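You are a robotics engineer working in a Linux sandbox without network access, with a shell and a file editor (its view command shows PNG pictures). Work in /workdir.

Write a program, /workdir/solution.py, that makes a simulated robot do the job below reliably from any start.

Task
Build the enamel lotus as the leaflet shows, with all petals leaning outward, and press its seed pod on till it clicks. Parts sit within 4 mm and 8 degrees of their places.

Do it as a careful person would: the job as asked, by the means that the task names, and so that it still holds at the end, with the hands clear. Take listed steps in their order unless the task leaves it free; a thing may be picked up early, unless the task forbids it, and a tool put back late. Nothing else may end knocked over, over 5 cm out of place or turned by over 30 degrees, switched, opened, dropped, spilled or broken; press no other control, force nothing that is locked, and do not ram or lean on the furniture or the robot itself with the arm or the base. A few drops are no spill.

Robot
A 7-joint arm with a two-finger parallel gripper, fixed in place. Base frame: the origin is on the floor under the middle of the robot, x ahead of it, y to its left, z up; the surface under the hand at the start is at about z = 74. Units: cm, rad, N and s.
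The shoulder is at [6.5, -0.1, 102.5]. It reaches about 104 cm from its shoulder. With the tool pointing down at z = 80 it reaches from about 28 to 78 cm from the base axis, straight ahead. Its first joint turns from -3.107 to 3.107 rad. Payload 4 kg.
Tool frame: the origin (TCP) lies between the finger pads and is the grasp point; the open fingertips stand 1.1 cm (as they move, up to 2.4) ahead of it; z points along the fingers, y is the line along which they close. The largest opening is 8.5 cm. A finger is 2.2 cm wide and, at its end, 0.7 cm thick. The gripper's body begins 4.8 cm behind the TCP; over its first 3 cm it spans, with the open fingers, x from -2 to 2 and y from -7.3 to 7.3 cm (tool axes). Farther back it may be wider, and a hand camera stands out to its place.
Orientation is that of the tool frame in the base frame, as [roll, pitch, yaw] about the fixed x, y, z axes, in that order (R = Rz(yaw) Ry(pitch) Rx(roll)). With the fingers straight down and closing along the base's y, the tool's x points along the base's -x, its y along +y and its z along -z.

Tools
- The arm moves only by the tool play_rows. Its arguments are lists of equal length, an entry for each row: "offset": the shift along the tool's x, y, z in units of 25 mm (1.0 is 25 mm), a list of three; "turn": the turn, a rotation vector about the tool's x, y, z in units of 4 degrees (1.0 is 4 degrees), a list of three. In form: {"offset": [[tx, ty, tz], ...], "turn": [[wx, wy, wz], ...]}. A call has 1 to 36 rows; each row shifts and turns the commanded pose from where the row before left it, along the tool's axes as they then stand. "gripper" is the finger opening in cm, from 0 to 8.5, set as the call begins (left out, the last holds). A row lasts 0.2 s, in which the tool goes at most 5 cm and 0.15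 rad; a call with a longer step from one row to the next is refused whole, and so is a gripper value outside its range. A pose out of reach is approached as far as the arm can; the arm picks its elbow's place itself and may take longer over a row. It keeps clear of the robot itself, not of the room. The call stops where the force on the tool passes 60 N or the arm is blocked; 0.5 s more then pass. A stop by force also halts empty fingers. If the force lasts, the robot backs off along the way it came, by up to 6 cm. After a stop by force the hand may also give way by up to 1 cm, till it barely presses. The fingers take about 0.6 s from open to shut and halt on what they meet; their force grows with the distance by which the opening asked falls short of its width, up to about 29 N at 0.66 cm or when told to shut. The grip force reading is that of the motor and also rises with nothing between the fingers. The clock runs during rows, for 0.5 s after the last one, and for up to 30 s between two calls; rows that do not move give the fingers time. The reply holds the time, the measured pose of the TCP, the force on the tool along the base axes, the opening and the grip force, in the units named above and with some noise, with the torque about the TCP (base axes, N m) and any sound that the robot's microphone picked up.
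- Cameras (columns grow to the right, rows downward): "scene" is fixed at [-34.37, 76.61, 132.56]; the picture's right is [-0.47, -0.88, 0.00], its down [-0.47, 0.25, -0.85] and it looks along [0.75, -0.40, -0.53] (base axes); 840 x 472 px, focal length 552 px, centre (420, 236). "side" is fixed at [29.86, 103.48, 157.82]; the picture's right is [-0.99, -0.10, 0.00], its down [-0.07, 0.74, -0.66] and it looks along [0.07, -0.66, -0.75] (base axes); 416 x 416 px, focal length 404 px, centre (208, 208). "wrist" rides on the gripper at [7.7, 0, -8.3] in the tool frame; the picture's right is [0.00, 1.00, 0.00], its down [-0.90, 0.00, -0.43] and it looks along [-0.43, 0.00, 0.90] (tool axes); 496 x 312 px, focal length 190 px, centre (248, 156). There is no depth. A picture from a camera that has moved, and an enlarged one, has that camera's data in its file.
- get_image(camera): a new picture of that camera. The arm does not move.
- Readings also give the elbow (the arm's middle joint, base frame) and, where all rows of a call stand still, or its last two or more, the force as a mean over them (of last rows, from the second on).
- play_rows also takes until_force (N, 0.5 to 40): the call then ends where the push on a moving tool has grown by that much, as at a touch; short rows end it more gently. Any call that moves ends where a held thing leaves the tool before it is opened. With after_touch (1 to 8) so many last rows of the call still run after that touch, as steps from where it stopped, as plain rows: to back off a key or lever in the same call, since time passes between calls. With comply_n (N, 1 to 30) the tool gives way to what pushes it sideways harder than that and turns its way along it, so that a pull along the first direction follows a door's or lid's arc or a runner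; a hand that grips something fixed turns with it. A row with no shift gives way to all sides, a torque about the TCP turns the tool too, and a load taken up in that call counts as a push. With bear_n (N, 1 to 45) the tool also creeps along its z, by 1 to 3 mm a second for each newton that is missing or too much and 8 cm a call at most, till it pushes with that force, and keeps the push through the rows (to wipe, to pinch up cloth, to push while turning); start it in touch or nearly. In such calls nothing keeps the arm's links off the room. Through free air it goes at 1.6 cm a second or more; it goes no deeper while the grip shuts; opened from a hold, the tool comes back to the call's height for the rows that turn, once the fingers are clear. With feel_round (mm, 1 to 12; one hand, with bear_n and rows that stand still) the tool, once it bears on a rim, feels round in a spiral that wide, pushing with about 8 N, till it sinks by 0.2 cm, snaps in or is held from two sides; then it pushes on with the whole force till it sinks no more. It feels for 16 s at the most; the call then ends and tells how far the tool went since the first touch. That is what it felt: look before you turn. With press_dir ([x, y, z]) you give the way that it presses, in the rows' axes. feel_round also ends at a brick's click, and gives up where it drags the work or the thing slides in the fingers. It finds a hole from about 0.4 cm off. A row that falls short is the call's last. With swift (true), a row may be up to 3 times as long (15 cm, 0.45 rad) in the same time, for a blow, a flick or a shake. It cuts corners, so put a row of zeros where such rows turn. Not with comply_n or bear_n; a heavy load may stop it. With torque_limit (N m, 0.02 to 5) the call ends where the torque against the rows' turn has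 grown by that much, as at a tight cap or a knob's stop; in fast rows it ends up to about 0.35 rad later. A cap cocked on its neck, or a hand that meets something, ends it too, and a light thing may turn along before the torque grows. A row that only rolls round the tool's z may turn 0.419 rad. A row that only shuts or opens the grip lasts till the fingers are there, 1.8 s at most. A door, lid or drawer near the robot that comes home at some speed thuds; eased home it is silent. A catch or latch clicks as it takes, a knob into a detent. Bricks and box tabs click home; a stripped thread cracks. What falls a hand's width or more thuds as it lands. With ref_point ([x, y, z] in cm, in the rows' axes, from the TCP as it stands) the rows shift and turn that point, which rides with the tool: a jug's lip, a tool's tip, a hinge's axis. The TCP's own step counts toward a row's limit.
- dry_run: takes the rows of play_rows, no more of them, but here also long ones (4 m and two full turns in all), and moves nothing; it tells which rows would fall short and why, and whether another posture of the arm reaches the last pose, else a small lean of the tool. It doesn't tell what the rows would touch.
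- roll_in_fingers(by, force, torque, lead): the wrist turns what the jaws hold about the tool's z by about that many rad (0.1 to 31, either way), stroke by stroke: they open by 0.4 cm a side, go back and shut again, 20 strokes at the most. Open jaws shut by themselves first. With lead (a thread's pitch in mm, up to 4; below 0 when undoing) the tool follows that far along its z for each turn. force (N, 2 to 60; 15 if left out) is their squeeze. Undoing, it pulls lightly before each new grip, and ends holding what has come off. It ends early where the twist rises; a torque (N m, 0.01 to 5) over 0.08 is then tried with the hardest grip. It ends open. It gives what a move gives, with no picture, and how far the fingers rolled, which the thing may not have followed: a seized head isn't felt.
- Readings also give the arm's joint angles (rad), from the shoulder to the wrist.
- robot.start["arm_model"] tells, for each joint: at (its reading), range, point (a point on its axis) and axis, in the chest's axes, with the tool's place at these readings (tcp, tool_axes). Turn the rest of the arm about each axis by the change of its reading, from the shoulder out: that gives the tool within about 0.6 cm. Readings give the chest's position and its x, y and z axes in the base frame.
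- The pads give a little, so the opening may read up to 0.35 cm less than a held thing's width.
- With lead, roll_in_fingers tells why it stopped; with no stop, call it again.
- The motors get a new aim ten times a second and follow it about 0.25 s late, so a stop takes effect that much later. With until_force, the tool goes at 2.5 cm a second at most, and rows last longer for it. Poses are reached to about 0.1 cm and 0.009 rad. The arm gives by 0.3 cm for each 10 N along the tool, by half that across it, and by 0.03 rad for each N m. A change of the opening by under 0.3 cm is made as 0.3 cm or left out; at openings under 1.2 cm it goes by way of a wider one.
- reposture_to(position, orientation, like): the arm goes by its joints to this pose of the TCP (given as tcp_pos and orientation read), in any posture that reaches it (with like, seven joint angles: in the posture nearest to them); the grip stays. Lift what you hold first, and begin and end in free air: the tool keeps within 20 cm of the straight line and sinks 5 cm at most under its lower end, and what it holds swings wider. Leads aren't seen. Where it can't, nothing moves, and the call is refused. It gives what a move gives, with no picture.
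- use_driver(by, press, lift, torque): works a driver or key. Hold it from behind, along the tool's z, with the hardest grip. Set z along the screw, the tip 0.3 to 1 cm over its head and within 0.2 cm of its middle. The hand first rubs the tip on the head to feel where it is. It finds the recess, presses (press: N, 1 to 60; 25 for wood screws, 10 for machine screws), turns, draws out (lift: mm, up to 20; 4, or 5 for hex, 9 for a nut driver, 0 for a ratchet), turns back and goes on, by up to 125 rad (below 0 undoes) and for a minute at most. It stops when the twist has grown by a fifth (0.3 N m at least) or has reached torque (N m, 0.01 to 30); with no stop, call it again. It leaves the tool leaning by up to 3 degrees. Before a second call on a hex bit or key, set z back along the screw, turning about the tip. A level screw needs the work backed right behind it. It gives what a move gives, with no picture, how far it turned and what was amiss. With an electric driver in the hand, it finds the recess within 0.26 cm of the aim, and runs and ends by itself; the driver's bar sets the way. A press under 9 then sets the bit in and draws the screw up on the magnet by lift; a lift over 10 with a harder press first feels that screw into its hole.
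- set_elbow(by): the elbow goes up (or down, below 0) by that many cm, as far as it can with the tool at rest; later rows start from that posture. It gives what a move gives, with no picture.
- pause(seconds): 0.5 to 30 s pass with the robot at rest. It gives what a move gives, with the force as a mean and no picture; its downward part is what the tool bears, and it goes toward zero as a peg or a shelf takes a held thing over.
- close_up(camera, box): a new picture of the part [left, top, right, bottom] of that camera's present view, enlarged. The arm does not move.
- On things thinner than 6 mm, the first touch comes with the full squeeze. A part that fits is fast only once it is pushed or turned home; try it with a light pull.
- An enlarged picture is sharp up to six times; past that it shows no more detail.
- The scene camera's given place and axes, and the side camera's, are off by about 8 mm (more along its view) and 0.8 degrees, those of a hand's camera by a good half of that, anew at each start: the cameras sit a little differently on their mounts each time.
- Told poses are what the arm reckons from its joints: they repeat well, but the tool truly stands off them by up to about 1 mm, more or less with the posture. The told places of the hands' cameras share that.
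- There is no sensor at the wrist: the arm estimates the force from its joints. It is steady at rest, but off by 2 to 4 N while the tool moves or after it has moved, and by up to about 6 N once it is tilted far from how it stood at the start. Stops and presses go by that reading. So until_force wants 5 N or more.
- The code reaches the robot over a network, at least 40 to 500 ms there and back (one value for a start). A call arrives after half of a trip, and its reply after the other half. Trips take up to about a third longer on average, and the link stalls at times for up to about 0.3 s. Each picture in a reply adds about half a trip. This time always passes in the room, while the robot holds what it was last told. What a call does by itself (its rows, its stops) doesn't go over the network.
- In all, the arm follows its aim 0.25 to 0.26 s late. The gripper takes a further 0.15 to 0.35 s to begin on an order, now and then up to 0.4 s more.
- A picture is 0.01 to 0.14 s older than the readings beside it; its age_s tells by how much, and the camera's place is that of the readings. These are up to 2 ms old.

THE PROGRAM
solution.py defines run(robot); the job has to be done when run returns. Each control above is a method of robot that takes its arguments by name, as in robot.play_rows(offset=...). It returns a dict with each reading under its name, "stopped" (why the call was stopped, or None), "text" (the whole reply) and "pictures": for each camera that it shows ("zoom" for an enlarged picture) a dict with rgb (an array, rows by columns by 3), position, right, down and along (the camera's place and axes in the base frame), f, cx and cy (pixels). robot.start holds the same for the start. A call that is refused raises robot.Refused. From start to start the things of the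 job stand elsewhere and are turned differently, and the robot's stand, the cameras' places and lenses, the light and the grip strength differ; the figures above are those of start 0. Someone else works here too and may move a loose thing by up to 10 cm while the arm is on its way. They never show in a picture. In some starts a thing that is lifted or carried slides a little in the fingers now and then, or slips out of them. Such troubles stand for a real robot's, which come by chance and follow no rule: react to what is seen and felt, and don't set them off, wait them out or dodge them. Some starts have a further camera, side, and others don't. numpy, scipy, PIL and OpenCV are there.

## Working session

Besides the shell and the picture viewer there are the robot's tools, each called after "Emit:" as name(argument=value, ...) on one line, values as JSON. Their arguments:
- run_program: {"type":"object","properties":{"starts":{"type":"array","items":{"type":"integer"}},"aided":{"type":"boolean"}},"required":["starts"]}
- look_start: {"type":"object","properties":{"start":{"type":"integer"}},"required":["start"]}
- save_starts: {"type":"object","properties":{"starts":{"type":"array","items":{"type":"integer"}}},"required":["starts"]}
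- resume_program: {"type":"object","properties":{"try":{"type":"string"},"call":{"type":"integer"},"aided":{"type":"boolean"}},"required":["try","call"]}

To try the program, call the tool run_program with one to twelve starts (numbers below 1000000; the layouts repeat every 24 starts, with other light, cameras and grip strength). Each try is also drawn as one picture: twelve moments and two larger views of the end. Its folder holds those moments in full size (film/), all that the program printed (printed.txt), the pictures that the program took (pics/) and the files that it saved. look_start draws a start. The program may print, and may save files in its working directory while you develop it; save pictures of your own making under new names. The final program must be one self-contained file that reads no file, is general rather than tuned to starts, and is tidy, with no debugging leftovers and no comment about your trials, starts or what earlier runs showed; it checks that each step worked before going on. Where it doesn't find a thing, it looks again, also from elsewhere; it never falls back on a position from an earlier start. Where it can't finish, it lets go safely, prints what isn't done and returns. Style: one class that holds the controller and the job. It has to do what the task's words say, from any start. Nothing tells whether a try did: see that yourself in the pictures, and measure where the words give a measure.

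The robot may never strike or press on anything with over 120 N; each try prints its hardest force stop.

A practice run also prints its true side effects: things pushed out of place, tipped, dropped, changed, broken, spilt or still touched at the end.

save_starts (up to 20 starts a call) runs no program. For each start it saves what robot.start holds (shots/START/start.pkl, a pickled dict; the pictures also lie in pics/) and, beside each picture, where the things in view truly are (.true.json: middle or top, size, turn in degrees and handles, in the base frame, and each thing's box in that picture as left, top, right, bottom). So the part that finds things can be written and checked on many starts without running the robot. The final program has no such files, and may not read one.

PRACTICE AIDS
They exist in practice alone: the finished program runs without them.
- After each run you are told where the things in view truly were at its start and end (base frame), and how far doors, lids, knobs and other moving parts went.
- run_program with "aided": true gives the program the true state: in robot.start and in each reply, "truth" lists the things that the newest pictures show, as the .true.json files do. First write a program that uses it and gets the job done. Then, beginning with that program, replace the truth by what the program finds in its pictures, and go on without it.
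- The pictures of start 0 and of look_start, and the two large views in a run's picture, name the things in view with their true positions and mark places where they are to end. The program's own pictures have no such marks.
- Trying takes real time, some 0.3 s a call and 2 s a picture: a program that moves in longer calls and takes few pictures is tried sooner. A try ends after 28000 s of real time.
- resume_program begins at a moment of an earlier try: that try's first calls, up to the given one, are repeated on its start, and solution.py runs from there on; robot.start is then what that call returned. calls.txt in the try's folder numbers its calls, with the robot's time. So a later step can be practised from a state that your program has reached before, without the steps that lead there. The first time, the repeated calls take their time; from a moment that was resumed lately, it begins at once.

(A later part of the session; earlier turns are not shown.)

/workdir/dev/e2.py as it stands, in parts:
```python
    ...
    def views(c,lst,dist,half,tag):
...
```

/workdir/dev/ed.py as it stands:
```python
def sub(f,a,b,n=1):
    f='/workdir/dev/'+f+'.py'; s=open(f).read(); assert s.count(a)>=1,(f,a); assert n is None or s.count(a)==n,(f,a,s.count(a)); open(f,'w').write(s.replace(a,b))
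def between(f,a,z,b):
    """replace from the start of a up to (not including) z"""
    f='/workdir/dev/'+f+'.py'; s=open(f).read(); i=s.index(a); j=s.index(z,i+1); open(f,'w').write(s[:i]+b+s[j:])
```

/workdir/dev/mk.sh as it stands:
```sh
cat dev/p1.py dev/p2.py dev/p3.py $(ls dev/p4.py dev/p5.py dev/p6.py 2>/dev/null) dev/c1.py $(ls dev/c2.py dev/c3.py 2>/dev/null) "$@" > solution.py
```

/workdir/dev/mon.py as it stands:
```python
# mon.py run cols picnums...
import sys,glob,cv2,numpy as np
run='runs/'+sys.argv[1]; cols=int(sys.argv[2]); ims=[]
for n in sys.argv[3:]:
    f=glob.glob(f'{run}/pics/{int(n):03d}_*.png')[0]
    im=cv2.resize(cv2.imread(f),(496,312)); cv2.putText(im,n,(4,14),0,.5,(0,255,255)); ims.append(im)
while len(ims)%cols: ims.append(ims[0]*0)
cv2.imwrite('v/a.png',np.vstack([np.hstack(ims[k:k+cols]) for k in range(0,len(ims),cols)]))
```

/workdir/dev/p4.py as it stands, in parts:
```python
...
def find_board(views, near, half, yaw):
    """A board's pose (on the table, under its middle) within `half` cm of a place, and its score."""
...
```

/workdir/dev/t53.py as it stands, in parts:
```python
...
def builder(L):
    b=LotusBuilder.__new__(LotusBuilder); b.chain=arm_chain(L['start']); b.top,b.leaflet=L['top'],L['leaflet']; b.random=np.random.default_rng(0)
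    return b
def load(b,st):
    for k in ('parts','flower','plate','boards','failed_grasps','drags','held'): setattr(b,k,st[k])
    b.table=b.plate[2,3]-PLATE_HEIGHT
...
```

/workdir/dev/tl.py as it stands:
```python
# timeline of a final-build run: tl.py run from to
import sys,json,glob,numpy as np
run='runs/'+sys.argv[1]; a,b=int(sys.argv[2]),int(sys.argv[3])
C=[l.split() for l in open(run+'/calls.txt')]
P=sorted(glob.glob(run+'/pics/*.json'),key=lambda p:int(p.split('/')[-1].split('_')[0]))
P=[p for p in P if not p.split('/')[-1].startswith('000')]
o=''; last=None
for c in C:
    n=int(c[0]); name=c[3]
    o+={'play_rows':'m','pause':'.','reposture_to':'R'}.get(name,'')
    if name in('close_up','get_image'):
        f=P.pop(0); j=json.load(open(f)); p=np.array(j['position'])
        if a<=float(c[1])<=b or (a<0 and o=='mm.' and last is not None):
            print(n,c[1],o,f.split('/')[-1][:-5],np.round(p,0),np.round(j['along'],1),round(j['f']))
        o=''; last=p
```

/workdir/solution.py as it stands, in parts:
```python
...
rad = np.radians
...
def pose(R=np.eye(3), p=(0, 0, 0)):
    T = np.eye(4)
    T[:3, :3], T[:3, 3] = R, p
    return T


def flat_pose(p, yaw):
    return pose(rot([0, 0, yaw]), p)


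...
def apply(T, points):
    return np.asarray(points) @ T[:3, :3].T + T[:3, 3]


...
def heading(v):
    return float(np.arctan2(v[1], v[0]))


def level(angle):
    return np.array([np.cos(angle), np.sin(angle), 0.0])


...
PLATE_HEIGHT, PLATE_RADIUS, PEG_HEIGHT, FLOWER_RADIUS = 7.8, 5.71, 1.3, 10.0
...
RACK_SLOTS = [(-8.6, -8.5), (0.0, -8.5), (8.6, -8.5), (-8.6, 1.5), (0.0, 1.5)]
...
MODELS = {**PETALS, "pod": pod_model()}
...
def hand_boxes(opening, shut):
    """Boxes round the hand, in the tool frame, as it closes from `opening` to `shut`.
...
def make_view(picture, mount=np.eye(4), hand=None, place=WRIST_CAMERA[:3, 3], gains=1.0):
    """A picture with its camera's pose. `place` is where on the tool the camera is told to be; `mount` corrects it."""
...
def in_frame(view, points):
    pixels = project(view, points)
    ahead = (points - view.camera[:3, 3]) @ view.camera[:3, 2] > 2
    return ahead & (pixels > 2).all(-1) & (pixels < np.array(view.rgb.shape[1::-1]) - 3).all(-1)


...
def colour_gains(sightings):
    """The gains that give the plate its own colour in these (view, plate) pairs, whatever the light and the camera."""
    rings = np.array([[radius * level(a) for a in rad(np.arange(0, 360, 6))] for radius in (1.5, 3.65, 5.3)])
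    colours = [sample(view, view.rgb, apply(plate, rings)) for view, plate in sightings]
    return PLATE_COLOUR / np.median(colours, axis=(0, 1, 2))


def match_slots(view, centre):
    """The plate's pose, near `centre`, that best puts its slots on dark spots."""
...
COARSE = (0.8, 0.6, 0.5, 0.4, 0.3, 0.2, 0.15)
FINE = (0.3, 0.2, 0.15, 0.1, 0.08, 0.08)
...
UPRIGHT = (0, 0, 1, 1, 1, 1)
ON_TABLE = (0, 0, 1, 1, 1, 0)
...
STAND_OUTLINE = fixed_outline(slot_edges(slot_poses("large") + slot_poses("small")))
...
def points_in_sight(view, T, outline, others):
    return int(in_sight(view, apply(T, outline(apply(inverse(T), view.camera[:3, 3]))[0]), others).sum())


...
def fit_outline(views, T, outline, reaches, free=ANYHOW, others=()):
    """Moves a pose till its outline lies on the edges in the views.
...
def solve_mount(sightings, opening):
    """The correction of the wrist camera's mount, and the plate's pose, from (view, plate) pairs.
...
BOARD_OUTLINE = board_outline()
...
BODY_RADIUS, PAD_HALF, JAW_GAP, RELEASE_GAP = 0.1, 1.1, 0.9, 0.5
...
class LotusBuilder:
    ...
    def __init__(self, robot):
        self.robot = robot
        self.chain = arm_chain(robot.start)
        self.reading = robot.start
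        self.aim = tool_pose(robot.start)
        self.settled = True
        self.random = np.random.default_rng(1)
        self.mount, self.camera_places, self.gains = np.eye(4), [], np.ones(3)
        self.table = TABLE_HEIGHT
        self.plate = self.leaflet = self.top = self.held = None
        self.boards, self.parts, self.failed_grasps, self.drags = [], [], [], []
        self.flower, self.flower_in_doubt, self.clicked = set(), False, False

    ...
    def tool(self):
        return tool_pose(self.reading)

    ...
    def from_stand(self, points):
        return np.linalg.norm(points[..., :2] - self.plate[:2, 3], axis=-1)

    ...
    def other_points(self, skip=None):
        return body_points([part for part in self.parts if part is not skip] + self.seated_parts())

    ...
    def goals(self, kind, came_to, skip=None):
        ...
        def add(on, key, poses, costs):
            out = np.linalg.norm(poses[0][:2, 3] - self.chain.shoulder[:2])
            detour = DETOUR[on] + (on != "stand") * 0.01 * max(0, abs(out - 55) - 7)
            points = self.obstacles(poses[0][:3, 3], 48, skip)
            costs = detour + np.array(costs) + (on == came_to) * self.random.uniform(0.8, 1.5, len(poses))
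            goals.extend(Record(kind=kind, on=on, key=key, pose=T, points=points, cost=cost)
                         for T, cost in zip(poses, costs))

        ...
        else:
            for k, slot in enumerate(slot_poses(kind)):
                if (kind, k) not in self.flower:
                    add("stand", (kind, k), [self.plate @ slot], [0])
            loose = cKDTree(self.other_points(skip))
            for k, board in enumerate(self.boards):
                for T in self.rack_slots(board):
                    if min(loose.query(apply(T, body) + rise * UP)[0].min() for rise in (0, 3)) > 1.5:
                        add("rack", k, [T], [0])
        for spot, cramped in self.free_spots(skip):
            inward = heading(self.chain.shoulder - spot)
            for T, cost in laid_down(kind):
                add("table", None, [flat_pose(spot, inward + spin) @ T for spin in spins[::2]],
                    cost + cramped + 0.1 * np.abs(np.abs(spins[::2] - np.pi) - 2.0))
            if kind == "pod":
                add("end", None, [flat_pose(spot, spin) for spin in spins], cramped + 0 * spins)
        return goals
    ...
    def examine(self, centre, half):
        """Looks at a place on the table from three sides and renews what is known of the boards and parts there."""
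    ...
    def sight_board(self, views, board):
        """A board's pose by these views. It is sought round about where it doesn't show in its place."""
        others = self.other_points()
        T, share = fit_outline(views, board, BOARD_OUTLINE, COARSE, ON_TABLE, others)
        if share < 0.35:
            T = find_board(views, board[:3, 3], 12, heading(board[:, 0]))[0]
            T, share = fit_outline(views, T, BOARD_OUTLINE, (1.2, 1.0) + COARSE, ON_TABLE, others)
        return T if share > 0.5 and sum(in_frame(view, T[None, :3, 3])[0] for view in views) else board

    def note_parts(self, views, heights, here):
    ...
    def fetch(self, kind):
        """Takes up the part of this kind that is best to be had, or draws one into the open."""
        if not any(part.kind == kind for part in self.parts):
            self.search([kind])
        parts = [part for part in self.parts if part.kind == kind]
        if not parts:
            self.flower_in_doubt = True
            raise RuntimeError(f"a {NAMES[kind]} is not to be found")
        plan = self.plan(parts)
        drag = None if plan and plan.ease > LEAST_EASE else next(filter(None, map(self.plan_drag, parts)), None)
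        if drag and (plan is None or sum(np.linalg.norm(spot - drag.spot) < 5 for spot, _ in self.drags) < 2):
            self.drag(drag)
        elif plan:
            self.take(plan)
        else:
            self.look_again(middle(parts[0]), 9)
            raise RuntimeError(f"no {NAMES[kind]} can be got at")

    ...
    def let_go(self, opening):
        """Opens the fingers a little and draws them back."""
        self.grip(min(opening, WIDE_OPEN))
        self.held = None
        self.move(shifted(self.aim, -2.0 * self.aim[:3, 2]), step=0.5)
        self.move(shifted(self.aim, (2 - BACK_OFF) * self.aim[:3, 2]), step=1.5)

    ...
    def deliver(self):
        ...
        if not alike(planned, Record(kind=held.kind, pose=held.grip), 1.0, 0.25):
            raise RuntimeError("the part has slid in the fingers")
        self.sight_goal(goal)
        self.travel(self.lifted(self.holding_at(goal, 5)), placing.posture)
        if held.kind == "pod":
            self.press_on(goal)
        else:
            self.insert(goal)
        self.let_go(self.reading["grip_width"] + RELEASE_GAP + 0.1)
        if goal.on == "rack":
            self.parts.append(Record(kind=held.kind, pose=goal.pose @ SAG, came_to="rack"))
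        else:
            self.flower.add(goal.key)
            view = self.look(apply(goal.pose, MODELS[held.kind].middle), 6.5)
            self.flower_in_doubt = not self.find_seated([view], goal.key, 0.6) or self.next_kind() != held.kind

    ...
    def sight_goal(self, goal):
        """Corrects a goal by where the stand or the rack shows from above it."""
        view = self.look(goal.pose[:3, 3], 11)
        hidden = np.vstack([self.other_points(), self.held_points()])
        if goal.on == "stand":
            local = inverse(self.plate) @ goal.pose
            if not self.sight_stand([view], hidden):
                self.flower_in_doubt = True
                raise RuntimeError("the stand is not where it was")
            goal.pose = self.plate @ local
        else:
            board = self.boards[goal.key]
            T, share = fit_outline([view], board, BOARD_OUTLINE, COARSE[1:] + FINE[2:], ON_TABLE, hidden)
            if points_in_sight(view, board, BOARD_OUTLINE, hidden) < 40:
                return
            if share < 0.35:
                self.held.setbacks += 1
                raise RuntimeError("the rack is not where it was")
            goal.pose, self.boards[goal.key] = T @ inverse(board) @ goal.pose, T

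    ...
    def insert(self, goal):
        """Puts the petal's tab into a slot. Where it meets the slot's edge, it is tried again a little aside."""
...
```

```bash
cd /workdir && cmp solution.py bak/036/solution.py; python3 dev/tl.py 036_start121 1000 1750 | awk '{$1="";print}' | cut -c1-90 | tr -s ' ' | head -90
```

```text
 1011.6 RRRR. 604_zoom [ 58. 28. 103.] [-0.7 -0. -0.7] 410
 1012.0 605_zoom [ 58. 28. 103.] [-0.7 -0. -0.7] 320
 1017.8 Rm. 610_zoom [58. 28. 96.] [-0.7 -0. -0.7] 435
 1020.7 m. 613_zoom [58. 28. 95.] [-0.7 -0. -0.7] 428
 1025.8 mm. 617_zoom [58. 28. 93.] [-0.7 -0. -0.7] 419
 1028.9 m. 620_zoom [58. 28. 93.] [-0.7 -0. -0.7] 418
 1035.1 mmm. 625_zoom [60. 28. 98.] [-0.7 -0. -0.7] 469
 1052.9 mRRm. 631_zoom [48. 1. 84.] [ 0.9 0.2 -0.4] 420
 1064.0 mmmmm. 638_zoom [51. 2. 86.] [ 0.9 0.2 -0.4] 392
 1078.8 RRRR. 645_zoom [14. 49. 98.] [ 0.3 0.5 -0.8] 397
 1079.1 646_zoom [14. 49. 98.] [ 0.3 0.5 -0.8] 288
 1083.3 mm. 650_zoom [14. 49. 98.] [ 0.3 0.5 -0.8] 397
 1094.1 RRR. 655_zoom [17. 57. 90.] [-0.5 0.3 -0.8] 397
 1098.3 m. 658_zoom [17. 57. 86.] [-0.5 0.3 -0.8] 395
 1112.1 mmmmmmR. 667_zoom [ 3. 62. 100.] [ 0.1 -0.2 -1. ] 519
 1117.8 R. 670_zoom [ 9. 51. 99.] [ 0. 0.1 -1. ] 519
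 1126.2 RR. 674_zoom [19. 65. 99.] [-0.1 -0.2 -1. ] 519
 1145.8 mRm. 680_zoom [16. 57. 91.] [-0.4 0.2 -0.9] 416
 1157.3 mmmmm. 687_zoom [16. 57. 91.] [-0.4 0.3 -0.9] 384
 1169.5 RRR. 692_zoom [26. 51. 96.] [ 0.4 0.6 -0.7] 388
 1169.9 693_zoom [26. 51. 96.] [ 0.4 0.6 -0.7] 267
 1174.0 mm. 697_zoom [26. 51. 96.] [ 0.4 0.6 -0.7] 388
 1186.6 RRR. 702_zoom [39. 45. 97.] [ 0.4 0.1 -0.9] 388
 1193.0 m. 706_zoom [39. 44. 87.] [ 0.4 0.1 -0.9] 388
 1216.9 mmmmmmR. 715_zoom [41. 56. 99.] [-0.1 -0.3 -1. ] 519
 1222.9 R. 718_zoom [ 42. 48. 101.] [-0. -0.2 -1. ] 519
 1232.1 mRR. 723_zoom [ 51. 48. 101.] [-0. -0.3 -1. ] 519
 1247.0 mmRRm. 730_zoom [39. 44. 90.] [ 0.4 0.2 -0.9] 418
 1258.8 mmmmm. 738_zoom [39. 44. 97.] [ 0.4 0.2 -0.9] 385
 1274.5 RRRRR. 745_zoom [60. 5. 96.] [ 0.6 0.4 -0.7] 390
 1274.9 746_zoom [60. 5. 96.] [ 0.6 0.4 -0.7] 269
 1279.0 Rm. 750_zoom [60. 5. 94.] [ 0.6 0.4 -0.7] 416
 1281.8 m. 753_zoom [60. 5. 93.] [ 0.6 0.4 -0.7] 410
 1286.9 mm. 757_zoom [60. 5. 91.] [ 0.6 0.4 -0.7] 400
 1290.0 m. 760_zoom [60. 5. 91.] [ 0.6 0.4 -0.7] 398
 1317.6 mmmmmRRm. 770_zoom [61. 6. 96.] [ 0.3 0.2 -0.9] 398
 1329.3 mmmmm. 778_zoom [61. 6. 96.] [ 0.3 0.2 -0.9] 367
 1346.5 RR. 782_zoom [ 47. 30. 104.] [ 0.4 -0.3 -0.9] 372
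 1346.9 783_zoom [ 47. 30. 104.] [ 0.4 -0.3 -0.9] 336
 1352.8 Rm. 787_zoom [48. 30. 98.] [ 0.4 -0.2 -0.9] 407
 1355.8 m. 790_zoom [48. 30. 97.] [ 0.4 -0.2 -0.9] 398
 1361.0 mm. 794_zoom [48. 30. 95.] [ 0.4 -0.2 -0.9] 386
 1364.0 m. 797_zoom [48. 29. 95.] [ 0.4 -0.2 -0.9] 384
 1370.5 mmm. 802_zoom [ 48. 29. 101.] [ 0.4 -0.2 -0.9] 431
 1391.7 mRRm. 808_zoom [72. 10. 90.] [ 0.4 0.5 -0.8] 425
 1403.0 mmmmm. 816_zoom [70. 11. 91.] [ 0.4 0.5 -0.8] 397
 1417.4 RRRR. 822_zoom [14. 49. 98.] [ 0.3 0.5 -0.8] 400
 1417.8 823_zoom [14. 49. 98.] [ 0.3 0.5 -0.8] 288
 1422.0 Rm. 827_zoom [14. 49. 95.] [ 0.3 0.5 -0.8] 432
 1424.9 m. 830_zoom [14. 49. 94.] [ 0.3 0.5 -0.8] 425
 1429.9 mm. 834_zoom [14. 49. 93.] [ 0.4 0.5 -0.8] 418
 1434.0 mm. 838_zoom [14. 49. 95.] [ 0.4 0.5 -0.8] 431
 1437.0 m. 841_zoom [13. 49. 94.] [ 0.4 0.5 -0.8] 422
 1442.3 mm. 845_zoom [13. 49. 93.] [ 0.4 0.5 -0.8] 416
 1446.4 mm. 849_zoom [13. 49. 95.] [ 0.4 0.5 -0.8] 429
 1449.4 m. 852_zoom [13. 48. 94.] [ 0.4 0.5 -0.8] 422
 1454.3 mm. 856_zoom [13. 49. 93.] [ 0.4 0.5 -0.8] 414
 1458.4 mm. 860_zoom [13. 48. 95.] [ 0.4 0.5 -0.8] 427
 1461.4 m. 863_zoom [13. 48. 93.] [ 0.4 0.5 -0.7] 419
 1497.2 mm.mmRRRRRRRRRRR. 896_zoom [ 8. 52. 108.] [-0. -0.1 -1. ] 334
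 1505.7 R. 899_zoom [ 14. 43. 108.] [-0. -0. -1.] 334
 1513.0 R. 902_zoom [ 29. 54. 106.] [-0.2 -0.2 -1. ] 334
 1529.5 mRRm. 908_zoom [24. 47. 94.] [-0.1 0.2 -1. ] 439
 1569.8 mmmmm.RRRR.m.mmmmmmRR. 932_zoom [ 3. 62. 100.] [ 0.1 -0.2 -1. ] 519
 1575.6 R. 935_zoom [ 9. 51. 99.] [ 0. 0.1 -1. ] 519
 1584.1 RR. 939_zoom [19. 65. 99.] [-0.1 -0.2 -1. ] 519
 1594.1 mRm. 944_zoom [ 5. 63. 91.] [ 0.4 -0.1 -0.9] 416
 1605.5 mmmmm. 951_zoom [ 5. 63. 91.] [ 0.4 -0.1 -0.9] 384
 1617.3 RRR. 956_zoom [26. 51. 96.] [ 0.4 0.6 -0.7] 390
 1617.8 957_zoom [26. 51. 96.] [ 0.4 0.6 -0.7] 266
 1621.9 mm. 961_zoom [26. 51. 96.] [ 0.4 0.6 -0.7] 389
 1633.7 RRR. 967_zoom [16. 58. 92.] [-0.4 0.2 -0.9] 389
 1637.9 m. 970_zoom [16. 58. 87.] [-0.4 0.2 -0.9] 389
 1652.3 mmmmmmR. 979_zoom [ 3. 62. 100.] [ 0.1 -0.2 -1. ] 519
 1658.0 R. 982_zoom [ 9. 51. 99.] [ 0. 0.1 -1. ] 519
 1666.3 RR. 986_zoom [19. 65. 99.] [-0.1 -0.2 -1. ] 519
 1684.9 mRm. 991_zoom [16. 58. 90.] [-0.4 0.2 -0.9] 414
 1696.2 mmmmm. 998_zoom [16. 57. 91.] [-0.4 0.3 -0.9] 382
 1708.2 RRR. 1003_zoom [26. 51. 96.] [ 0.4 0.6 -0.7] 385
 1708.6 1004_zoom [26. 51. 96.] [ 0.4 0.6 -0.7] 266
 1712.8 mm. 1008_zoom [26. 51. 96.] [ 0.4 0.6 -0.7] 386
 1724.9 RRR. 1014_zoom [ 44. 54. 100.] [ 0.1 -0.4 -0.9] 386
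 1732.6 m. 1017_zoom [44. 54. 87.] [ 0.1 -0.4 -0.9] 386
```

```bash
cd /workdir && python3 dev/mon.py 036_start121 3 646 693 823 830 845 896 899 902 957
```

```text
(no output)
```

View /workdir/v/a.png

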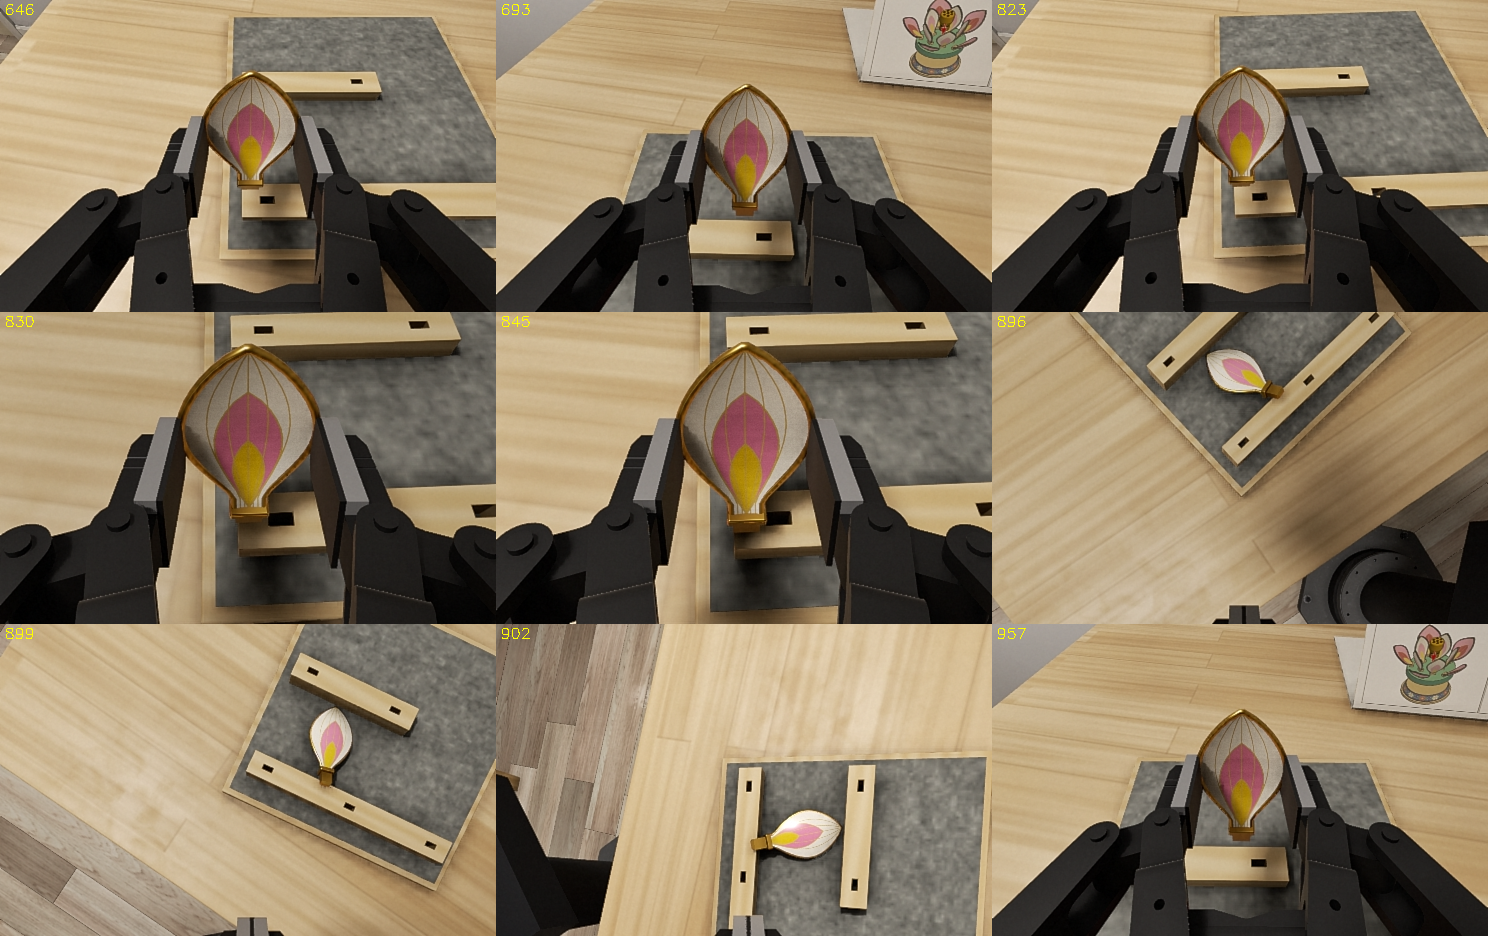

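```bash
cd /workdir && grep -h -o '"large petal board"[^}]*' shots/1/pics/*.true.json shots/25/pics/*.true.json shots/49/pics/*.true.json 2>/dev/null | head -2 | cut -c1-200; python3 - <<'E'
import pickle,glob,numpy as np,sys
sys.path.insert(0,'.')
from solution import *
for f in glob.glob('runs/0*_start73/log.pkl')+glob.glob('runs/02*_start49/log.pkl'):
    L=pickle.load(open(f,'rb')); print(f,[(B[:3,3].round(2),round(np.degrees(heading(B[:,0])),1)) for B in L['states'][0]['boards']])
E
python3 dev/tl.py 036_start121 0 200 | awk '{$1="";print}' | cut -c1-90 | tr -s ' '
```

```text
runs/029_start73/log.pkl [(array([28.72, 54.48, 74.09]), np.float64(-38.3)), (array([71.6 , 13.9 , 74.09]), np.float64(-52.5))]
runs/027_start49/log.pkl [(array([28.66, 54.56, 74.08]), np.float64(-38.4)), (array([71.63, 13.91, 74.08]), np.float64(-52.5))]
 9.9 R. 004_wrist [ 48. 26. 116.] [-0.2 -0.1 -1. ] 190
 10.2 005_zoom [ 48. 26. 116.] [-0.2 -0.1 -1. ] 511
 15.2 R. 009_zoom [ 47. 25. 104.] [ 0.1 0.1 -1. ] 358
 23.4 R. 013_zoom [ 48. 29. 104.] [ 0. -0. -1.] 358
 27.7 R. 017_zoom [ 44. 32. 120.] [ 0.1 -0.1 -1. ] 622
 32.2 R. 020_zoom [ 46. 18. 102.] [ 0.2 0.4 -0.9] 357
 41.8 R. 024_zoom [ 54. 30. 104.] [-0.2 -0.1 -1. ] 356
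 51.3 R. 028_zoom [ 40. 28. 102.] [ 0.5 -0. -0.9] 359
 55.8 R. 032_zoom [ 52. 20. 120.] [-0. 0.2 -1. ] 622
 60.1 R. 035_zoom [ 51. 25. 104.] [-0. 0.1 -1. ] 359
 68.6 R. 039_wrist [ 31. 50. 127.] [ 0. 0. -1.] 190
 72.6 R. 043_wrist [ 54. 30. 127.] [ 0. 0. -1.] 190
 77.8 R. 047_wrist [ 49. 27. 124.] [ 0.4 0.3 -0.9] 190
 83.0 R. 051_wrist [ 62. 1. 127.] [ 0. -0. -1.] 190
 92.8 R. 055_zoom [ 20. 57. 113.] [-0.1 -0.1 -1. ] 291
 100.0 R. 059_zoom [ 23. 40. 111.] [ 0. 0.1 -1. ] 291
 107.3 R. 063_zoom [ 42. 48. 111.] [-0.1 -0. -1. ] 290
 124.2 R. 067_zoom [ 68. 28. 111.] [-0.2 -0.3 -1. ] 291
 130.1 R. 071_zoom [ 56. 11. 111.] [ 0.1 0. -1. ] 290
 135.9 R. 074_zoom [ 74. -1. 111.] [-0.3 0.2 -1. ] 291
 152.3 mRRm. 082_zoom [29. 54. 91.] [ 0.3 -0.3 -0.9] 414
 163.4 mmmmm. 090_zoom [29. 54. 92.] [ 0.3 -0.3 -0.9] 384
 174.3 RRR. 098_zoom [ 56. 28. 107.] [ 0.3 0.1 -1. ] 389
 174.7 099_zoom [ 56. 28. 107.] [ 0.3 0.1 -1. ] 346
 180.5 Rm. 104_zoom [ 56. 28. 101.] [ 0.3 0.1 -0.9] 419
 183.4 m. 107_zoom [ 56. 28. 100.] [ 0.3 0.1 -0.9] 414
 188.6 mm. 111_zoom [56. 28. 98.] [ 0.3 0.1 -0.9] 400
 191.6 m. 115_zoom [56. 28. 97.] [ 0.3 0.1 -0.9] 397
 198.1 mmm. 120_zoom [ 52. 27. 101.] [ 0.3 0.1 -0.9] 450
```

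```bash
cd /workdir && cat > dev/t55.py <<'E'
import sys,glob,json,pickle,numpy as np
sys.path.insert(0,'.')
from solution import *
np.set_printoptions(precision=2,suppress=True)
run='runs/036_start121'
def pic(n):
    f=glob.glob(f'{run}/pics/{n:03d}_*.png')[0]; j=json.load(open(f[:-3]+'json')); j['rgb']=cv2.imread(f)[...,::-1]; return j
S=[]
for n in (9,13,17,20,24,28,32,35):
    v=make_view(pic(n),hand=hand_boxes(8.5,8.5)); P,sh=fit_outline([v],match_slots(v,np.array([50.4,27.8,81.85])),STAND_OUTLINE,FINE[:3]*2+FINE,UPRIGHT)
    if sh>.5: S.append((v,P))
mount,plate,miss=solve_mount(S,8.53); gains=colour_gains(S)
def V(n,o=5.0): return make_view(pic(n),mount,hand_boxes(o,o),gains=gains)
def ds(T): return f"{T[:2,3]} {np.degrees(heading(T[:,0])):.1f}"
table=plate[2,3]-PLATE_HEIGHT
old=flat_pose((28.7,54.5,table),rad(-38.4)); new=flat_pose((29.5,53.9,table),rad(-36.2))
if __name__=='__main__':
    print(len(S),plate[:3,3],miss)
    for ns in ((55,59,63),(667,670,674),(715,718,723),(896,899,902),(932,935,939),(646,),(693,),(823,),(957,)):
        vs=[V(n) for n in ns]
        print(ns,*['| %s %.2f'%(ds(T),s) for T,s in (fit_outline(vs,B,BOARD_OUTLINE,COARSE,ON_TABLE) for B in (old,new))], '| wide %s %.2f'%(lambda r:(ds(r[0]),r[1]))(fit_outline(vs,old,BOARD_OUTLINE,(1.6,1.2,1.0)+COARSE,ON_TABLE)))
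E
python3 dev/t55.py; python3 dev/tl.py 036_start121 200 1000 | awk '{printf "%s %s %s %s%s%s; ",$2,$3,$4,$5,$6,$7}' | sed 's/_zoom//g' | cut -c1-2600
```

```text
8 [50.33 27.78 81.82] 0.013853584748504535
(55, 59, 63) | [28.7  54.55] -38.2 0.90 | [29.47 53.95] -38.2 0.52 | wide [28.7  54.55] -38.2 0.90
(667, 670, 674) | [28.63 54.43] -35.6 0.40 | [29.44 53.86] -35.6 0.85 | wide [29.44 53.86] -35.6 0.85
(715, 718, 723) | [29.44 53.83] -35.4 1.00 | [29.44 53.83] -35.4 1.00 | wide [29.44 53.83] -35.4 1.00
(896, 899, 902) | [29.48 53.86] -35.5 0.95 | [29.48 53.86] -35.5 0.95 | wide [29.48 53.86] -35.5 0.95
(932, 935, 939) | [28.63 54.1 ] -37.4 0.40 | [29.45 53.83] -35.6 0.85 | wide [29.45 53.83] -35.6 0.85
(646,) | [29.41 53.76] -35.6 0.80 | [29.41 53.76] -35.6 0.80 | wide [29.41 53.76] -35.6 0.80
(693,) | [29.38 53.76] -35.6 0.67 | [29.38 53.76] -35.6 0.67 | wide [29.38 53.76] -35.6 0.67
(823,) | [29.08 54.09] -40.5 0.19 | [29.42 53.75] -35.6 0.77 | wide [29.42 53.75] -35.6 0.77
(957,) | [29.35 53.73] -35.5 0.67 | [29.35 53.73] -35.5 0.67 | wide [29.35 53.73] -35.5 0.68
212.9 mmRm. 127 [18.76.91.]; 224.1 mmmmm. 135 [18.75.92.]; 235.4 RRR. 143 [51.31.; 235.7 144 [ 51.31.107.]; 241.6 Rm. 149 [51.31.; 244.5 m. 152 [51.31.99.]; 249.6 mm. 157 [51.31.97.]; 252.7 m. 160 [51.31.97.]; 259.1 mmm. 165 [49.26.; 278.1 mmRRm. 174 [31.58.91.]; 289.2 mmmmm. 181 [29.58.91.]; 301.5 RR. 186 [51.25.; 301.9 187 [ 51.25.106.]; 307.6 Rm. 191 [51.25.; 310.7 m. 195 [51.25.99.]; 315.8 mm. 199 [51.26.97.]; 318.9 m. 202 [51.25.96.]; 325.3 mmm. 207 [49.30.; 348.1 mmRRm. 216 [4.53.; 373.8 mmmmmmmR. 227 [6.61.; 379.1 R. 230 [11.50.; 386.3 R. 233 [23.60.; 400.4 mmRm. 240 [46.66.92.]; 411.6 mmmmm. 247 [44.67.93.]; 424.0 RRR. 253 [15.50.97.]; 424.4 254 [15. 50.97.][; 428.7 Rm. 258 [14.49.95.]; 431.6 m. 261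 [14.49.93.]; 436.5 mm. 265 [14.49.92.]; 440.6 mm. 270 [14.49.95.]; 443.6 m. 273 [14.49.93.]; 448.2 mm. 277 [14.49.92.]; 452.2 mm. 281 [14.49.94.]; 455.2 m. 284 [14.49.93.]; 460.3 mm. 288 [14.49.92.]; 464.4 mm. 293 [14.49.94.]; 467.4 m. 296 [13.48.93.]; 472.7 mm. 300 [13.48.92.]; 476.9 mm. 304 [13.48.94.]; 479.9 m. 307 [13.48.92.]; 484.6 mm. 311 [12.48.91.]; 488.7 mm. 316 [13.48.93.]; 491.6 m. 319 [12.48.92.]; 496.3 mm. 323 [12.48.91.]; 500.4 mm. 327 [12.48.93.]; 503.3 m. 330 [12.48.91.]; 508.2 mm. 334 [13.48.90.]; 512.3 mm. 338 [12.47.93.]; 515.2 m. 342 [14.48.92.]; 520.9 mm. 346 [14.48.91.]; 526.9 mmm. 351 [14.48.96.]; 542.6 RRRRR. 359 [47.46.; 549.1 m. 362 [47.46.91.]; 562.3 mmmmmmR. 371 [42.56.99.]; 568.4 R. 374 [42.47.; 577.6 mRR. 380 [51.48.; 599.3 mmRRm. 387 [53.41.90.]; 610.9 mmmmm. 395 [53.41.98.]; 628.0 RRRR. 401 [46.31.; 628.4 402 [ 46.31.107.]; 634.2 Rm. 406 [47.30.; 637.1 m. 410 [47.30.99.]; 642.2 mm. 414 [47.30.98.]; 645.2 m. 417 [47.30.97.]; 651.8 mmm. 422 [51.28.; 670.8 mmRRm. 430 [14.64.91.]; 690.0 mmmm.mR. 439 [5.61.; 695.3 R. 442 [11.50.; 702.5 R. 445 [22.59.; 723.2 mRRm. 452 [9.57.; 734.5 mmmmm. 459 [11.59.94.]; 745.2 RRR. 465 [53.30.; 745.6 466 [ 53.30.101.]; 751.4 Rm. 470 [53.30.95.]; 754.3 m. 473 [53.30.93.]; 759.4 mm. 477 [53.30.92.]; 762.5 m. 480 [53.30.91.]; 769.1 mmm. 485 [55.32.97.]; 777.5 mR. 489 [48.39.; 784.7 R. 493 [41.22.; 791.8 R. 496 [59.21.; 833.1 mRm. 502 [61.38.88.]; 844.8 mmmmm. 509 [62.36.94.]; 854.5 RR. 513 [51.28.; 854.9 514 [ 51.28.108.]; 860.6 Rm. 518 [51.28.; 863.5 m. 521 [51.28.; 868.6 mm. 525 [51.28.99.]; 871.6 m. 529 [51.28.98.]; 878.0 mmm. 534 [48.25.; 896.9 mmRRm. 541 [77.-2.89.]; 908.2 mmmmm. 548 [75.-1.89.]; 923.0 RRRRR. 556 [26.51.96.]; 923.4 557 [26. 51.96.][; 927.5 mm. 561 [26.51.96.]; 939.2 RRR. 566 [16.58.91.]; 943.3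 m. 569 [16.58.87.]; 957.4 mmmmmmR. 578 [3.62.; 963.2 R. 581 [9.51.; 971.7 RR. 58
```

```bash
cd /workdir && cat > dev/t56.py <<'E'
import sys; sys.path.insert(0,'dev')
from t55 import *
for ns in ((127,),(174,),(181,),(216,),(227,230,233),(240,),(254,),(258,),(277,),(300,),(323,),(342,),(351,),(371,374,380),(439,442,445)):
    vs=[V(n) for n in ns]
    print(ns,*['| %s %.2f'%(ds(T),s) for T,s in (fit_outline(vs,B,BOARD_OUTLINE,COARSE,ON_TABLE) for B in (old,new))])
E
python3 dev/t56.py; python3 dev/mon.py 036_start121 3 216 227 254 261 265 342; grep -n "DETOUR =" dev/p6.py
```

```text
(127,) | [28.63 54.61] -38.1 0.74 | [28.63 54.61] -38.1 0.74
(174,) | [28.69 54.59] -38.2 0.69 | [29.75 53.76] -38.2 0.31
(181,) | [28.69 54.53] -38.5 0.33 | [29.82 53.39] -40.3 0.28
(216,) | [28.6  54.55] -38.2 0.68 | [29.5  53.82] -38.3 0.26
(227, 230, 233) | [28.46 54.59] -35.5 0.30 | [29.47 53.85] -35.6 0.84
(240,) | [29.5  53.91] -35.5 0.76 | [29.5  53.91] -35.5 0.76
(254,) | [29.4  53.73] -35.4 0.68 | [29.4  53.73] -35.4 0.68
(258,) | [28.6  54.34] -37.7 0.20 | [29.39 53.76] -35.5 0.50
(277,) | [28.75 54.24] -38.6 0.18 | [29.36 53.78] -35.5 0.58
(300,) | [28.45 54.48] -36.9 0.22 | [29.41 53.75] -35.6 0.57
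(323,) | [28.79 54.21] -39.6 0.17 | [29.37 53.76] -35.5 0.48
(342,) | [28.87 54.19] -39.2 0.20 | [29.39 53.78] -35.4 0.50
(351,) | [28.49 54.38] -35.3 0.41 | [29.36 53.76] -35.2 0.60
(371, 374, 380) | [29.44 53.84] -35.5 1.00 | [29.44 53.84] -35.5 1.00
(439, 442, 445) | [28.79 54.31] -35.6 0.40 | [29.47 53.84] -35.6 0.85
12:DETOUR = {"stand": 0.0, "rack": 0.45, "end": 0.45, "table": 0.9}
```

View /workdir/v/a.png

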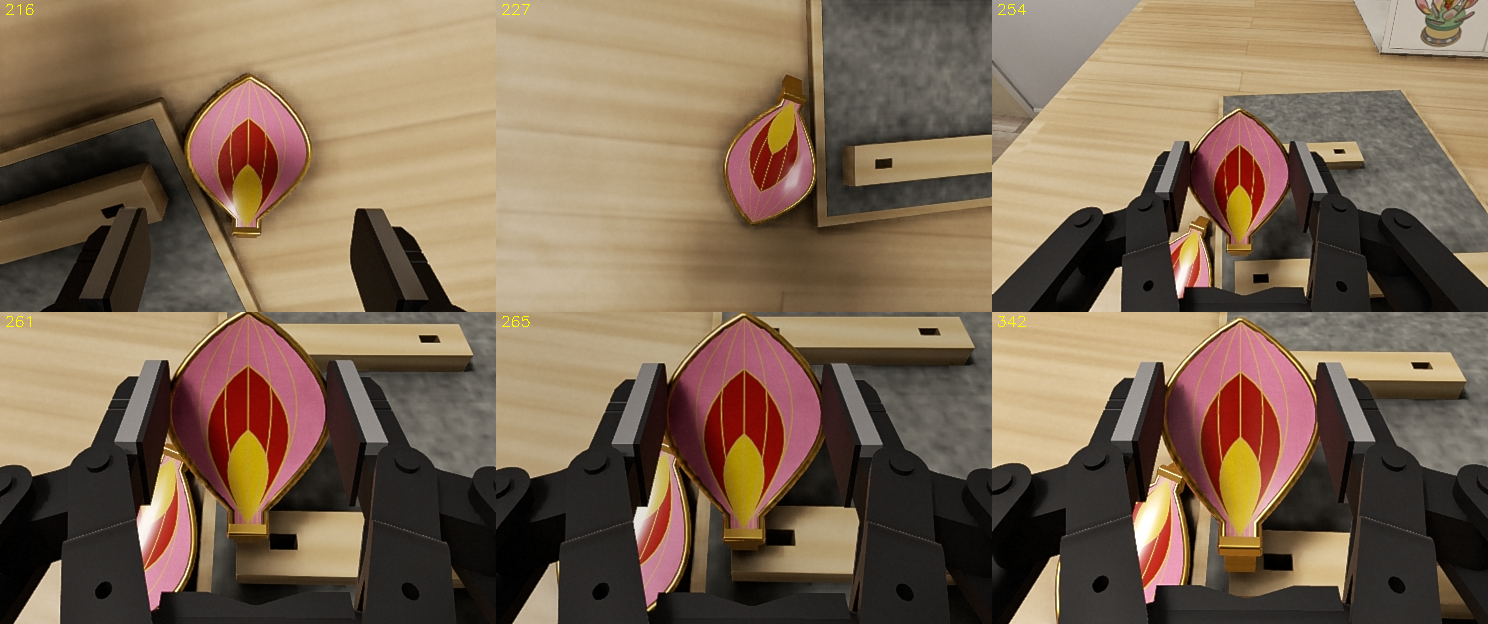

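```bash
cd /workdir && python3 - <<'E'
exec(open('dev/ed.py').read())
s=open('dev/p4.py').read()
s+='''

def fit_board(views, board, others):
    """A board's pose within a few cm of this one, and the share of its outline that agrees with the views.

    Its long edges also agree with a pose that is off along them, so a middling fit is tried from other starts too.
    """
    def attempt(start, reaches):
        T, share = fit_outline(views, start, BOARD_OUTLINE, reaches + FINE[3:], ON_TABLE, others)
        return Record(pose=T, share=share,
                      agreeing=share * sum(points_in_sight(view, T, BOARD_OUTLINE, others) for view in views))

    best = attempt(board, COARSE[1:])
    if best.share < 0.75:
        starts = [board @ pose(p=length * level(side)) for length in (0.9, 2.2) for side in rad([0, 90, 180, 270])]
        rival = max((attempt(start, (1.2,) + COARSE) for start in starts), key=lambda fit: fit.agreeing)
        best = rival if rival.agreeing > 1.15 * best.agreeing + 5 else best
    return best.pose, best.share
'''
open('dev/p4.py','w').write(s)
sub('c3','''        T, share = fit_outline(views, board, BOARD_OUTLINE, COARSE, ON_TABLE, others)
        if share < 0.35:
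            T = find_board(views, board[:3, 3], 12, heading(board[:, 0]))[0]
            T, share = fit_outline(views, T, BOARD_OUTLINE, (1.2, 1.0) + COARSE, ON_TABLE, others)
        return T if share > 0.5 and sum(in_frame(view, T[None, :3, 3])[0] for view in views) else board
''','''        T, share = fit_board(views, board, others)
        if share <= 0.5:
            T, share = fit_board(views, find_board(views, board[:3, 3], 12, heading(board[:, 0]))[0], others)
        return T if share > 0.5 and sum(in_frame(view, T[None, :3, 3])[0] for view in views) else board
''')
sub('c3','''            board = self.boards[goal.key]
            T, share = fit_outline([view], board, BOARD_OUTLINE, COARSE[1:] + FINE[2:], ON_TABLE, hidden)
            if points_in_sight(view, board, BOARD_OUTLINE, hidden) < 40:
                return
''','''            board, self.doubted_board = self.boards[goal.key], goal.key
            if points_in_sight(view, board, BOARD_OUTLINE, hidden) < 40:
                return
            T, share = fit_board([view], board, hidden)
''')
sub('c3','''        self.let_go(self.reading["grip_width"] + RELEASE_GAP + 0.1)
''','''        self.let_go(self.reading["grip_width"] + RELEASE_GAP + 0.1)
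        self.doubted_board = None
''')
sub('c3','''        """Takes up the part of this kind that is best to be had, or draws one into the open."""
''','''        """Takes up the part of this kind that is best to be had, or draws one into the open."""
        if self.doubted_board is not None:
            self.examine(self.boards[self.doubted_board][:3, 3], 17)
''')
sub('c2','add("rack", k, [T], [0])','add("rack", k, [T], [0.4 * (k == self.doubted_board)])')
sub('c1','self.plate = self.leaflet = self.top = self.held = None','self.plate = self.leaflet = self.top = self.held = self.doubted_board = None')
E
sh dev/mk.sh; awk 'length>120' solution.py | wc -l
cat > dev/t57.py <<'E'
import sys; sys.path.insert(0,'dev')
from t55 import *
import time
for ns in ((55,59,63),(227,230,233),(254,),(439,442,445),(667,670,674),(932,935,939),(646,),(693,),(823,),(957,)):
    vs=[V(n) for n in ns]; t=time.time(); T,s=fit_board(vs,old,()); print(ns,ds(T),'%.2f %.1fs'%(s,time.time()-t))
E
python3 dev/t57.py
cat > dev/t58.py <<'E'
import sys,glob,pickle,numpy as np
sys.path.insert(0,'.'); sys.path.insert(0,'dev')
from t53 import *
from multiprocessing import Pool
cv2.setNumThreads(1)
def view_of(v):
    o=float(np.clip(round(v['grip'],1),0,8.5))
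    return Record(rgb=v['rgb'].astype(np.float32)*v['gain'].astype(np.float32),f=v['f'],centre=v['centre'],told=v['told'],tool=v['tool'],camera=v['told']@v['mount'],hand=hand_boxes(o,o))
def err(A,B): return np.linalg.norm(apply(A,np.c_[RACK_SLOTS,np.zeros(5)])-apply(B,np.c_[RACK_SLOTS,np.zeros(5)]),axis=1).max()
def job(f):
    L=pickle.load(open(f,'rb')); b=builder(L); V=L['views']; S=L['states']; R=[]; rng=np.random.default_rng(0)
    def jolt(B): return B@flat_pose(rng.uniform(.7,2.2)*level(rng.uniform(0,6.3)),rng.uniform(-.07,.07))
    for st,nx in zip(S,S[1:]):
        load(b,st)
        ids=[i for i in range(st['v'],nx['v']) if V[i]['tag']=='insert']
        if st['name']=='deliver' and ids and b.from_stand(V[ids[0]]['tool'][:3,3])>13:
            i=ids[0]-1; view=view_of(V[i]); hidden=np.vstack([b.other_points(),apply(view.tool@b.held.grip,MODELS[b.held.kind].body)])
            k=int(np.argmin([np.linalg.norm(B[:2,3]-V[ids[0]]['goal'][:2,3]) if 'goal' in V[ids[0]] else np.linalg.norm(B[:2,3]-V[ids[0]]['tool'][:2,3]) for B in b.boards])); B=b.boards[k]
            if points_in_sight(view,B,BOARD_OUTLINE,hidden)<40: continue
            ref=fit_outline([view],B,BOARD_OUTLINE,COARSE[1:]+FINE[2:],ON_TABLE,hidden)
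            T,s=fit_board([view],B,hidden); J=jolt(B); U,u=fit_board([view],J,hidden); O,o=fit_outline([view],J,BOARD_OUTLINE,COARSE[1:]+FINE[2:],ON_TABLE,hidden)
            R.append(('goal',f,i,err(T,ref[0]),s,err(U,ref[0]),u,err(O,ref[0])))
        ex=[i for i in range(st['v'],nx['v']) if V[i]['tag']=='examine']
        if len(ex)==3:
            vs=[view_of(V[i]) for i in ex]; load(b,nx)
            for k,B in enumerate(st['boards']):
                if sum(in_frame(v,B[None,:3,3])[0] for v in vs):
                    ref=nx['boards'][k]; T=b.sight_board(vs,B); J=jolt(B); U=b.sight_board(vs,J)
                    R.append(('exam',f,ex[0],err(T,ref),1,err(U,ref),float(U is not J),0))
    return R
if __name__=='__main__':
    R=sum(Pool(4).map(job,sorted(glob.glob('runs/02[89]_*/log.pkl')+glob.glob('runs/03[34]_*/log.pkl'))),[])
    for t in ('goal','exam'):
        A=np.array([r[3:] for r in R if r[0]==t]); print(t,len(A),'same',np.percentile(A[:,0],[50,90,99,100]),'share',np.percentile(A[:,1],[0,5,50]),'jolted ok',np.mean(A[:,2]<.35),'wrong accepted',np.mean((A[:,2]>.35)&(A[:,3]>.35)),'old ok',np.mean(A[:,4]<.35))
    for r in R:
        if r[3]>.3: print(r[0],r[1][5:16],r[2],np.array(r[3:]))
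E
nproc; OMP_NUM_THREADS=1 OPENBLAS_NUM_THREADS=1 timeout 560 python3 dev/t58.py
```

```text
0
(55, 59, 63) [28.7  54.55] -38.2 0.90 0.0s
(227, 230, 233) [29.47 53.86] -35.6 0.79 0.3s
(254,) [29.41 53.73] -35.4 0.69 0.2s
(439, 442, 445) [29.47 53.84] -35.6 0.80 0.3s
(667, 670, 674) [29.44 53.86] -35.6 0.82 0.2s
(932, 935, 939) [29.45 53.82] -35.6 0.82 0.2s
(646,) [29.41 53.76] -35.6 0.80 0.0s
(693,) [29.38 53.77] -35.7 0.68 0.1s
(823,) [29.42 53.75] -35.6 0.76 0.2s
(957,) [29.35 53.72] -35.5 0.67 0.1s
2
goal 114 same [0.   0.   0.02 0.03] share [0.43 0.56 0.78] jolted ok 0.9912280701754386 wrong accepted 0.0 old ok 0.2982456140350877
exam 93 same [0.01 0.02 0.04 0.04] share [1. 1. 1.] jolted ok 1.0 wrong accepted 0.0 old ok 1.0
```

```bash
cd /workdir && cat > dev/t59.py <<'E'
import sys; sys.path.insert(0,'dev')
from t58 import *
def job2(f):
    L=pickle.load(open(f,'rb')); b=builder(L); V=L['views']; S=L['states']; R=[]; rng=np.random.default_rng(0)
    def jolt(B): return B@flat_pose(rng.uniform(.7,1.6)*level(rng.uniform(0,6.3)),rng.uniform(-.05,.05))
    for st,nx in zip(S,S[1:]):
        ex=[i for i in range(st['v'],nx['v']) if V[i]['tag']=='examine']
        if len(ex)==3:
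            vs=[view_of(V[i]) for i in ex]; load(b,nx); o=b.other_points()
            for k,B in enumerate(st['boards']):
                if not sum(in_frame(v,B[None,:3,3])[0] for v in vs):
                    n=sum(points_in_sight(v,B,BOARD_OUTLINE,o) for v in vs)
                    if n<20: continue
                    T,s=fit_board(vs,B,o); J=jolt(B); U,u=fit_board(vs,J,o)
                    R.append((n,s,err(T,B),u,err(U,B),err(J,B)))
    return R
if __name__=='__main__':
    A=np.array(sum(Pool(2).map(job2,sorted(glob.glob('runs/02[89]_*/log.pkl')+glob.glob('runs/03[34]_*/log.pkl'))),[]))
    for lo,hi in ((20,60),(60,100),(100,150),(150,250),(250,999)):
        a=A[(A[:,0]>=lo)&(A[:,0]<hi)]
        if len(a): print(lo,hi,len(a),'share',np.percentile(a[:,1],[0,50]),'err',np.percentile(a[a[:,1]>.5,2],[50,90,100]),'jolted err',np.percentile(a[a[:,3]>.5,4],[50,90,100]))
E
OMP_NUM_THREADS=1 OPENBLAS_NUM_THREADS=1 timeout 560 python3 dev/t59.py; python3 - <<'E'
import sys; sys.path.insert(0,'dev')
from t55 import *
for ns in ((227,230,233),(371,374,380),(439,442,445),(896,899,902)):
    vs=[V(n) for n in ns]; print(ns,sum(points_in_sight(v,new,BOARD_OUTLINE,()) for v in vs),[bool(in_frame(v,new[None,:3,3])[0]) for v in vs])
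E
```

```text
20 60 57 share [0.   0.89] err [0.09 0.22 1.15] jolted err [0.78 1.38 2.2 ]
60 100 45 share [0.6 0.8] err [0.1  0.2  1.12] jolted err [0.14 1.36 2.05]
100 150 23 share [0.63 0.82] err [0.09 0.56 0.65] jolted err [0.15 0.74 1.41]
150 250 8 share [0.75 0.85] err [0.05 0.22 0.29] jolted err [0.05 0.22 0.29]
250 999 6 share [0.68 0.74] err [0.12 0.18 0.18] jolted err [0.12 0.18 0.18]
(227, 230, 233) 259 [True, False, False]
(371, 374, 380) 66 [False, False, False]
(439, 442, 445) 242 [False, False, False]
(896, 899, 902) 713 [True, True, True]
```

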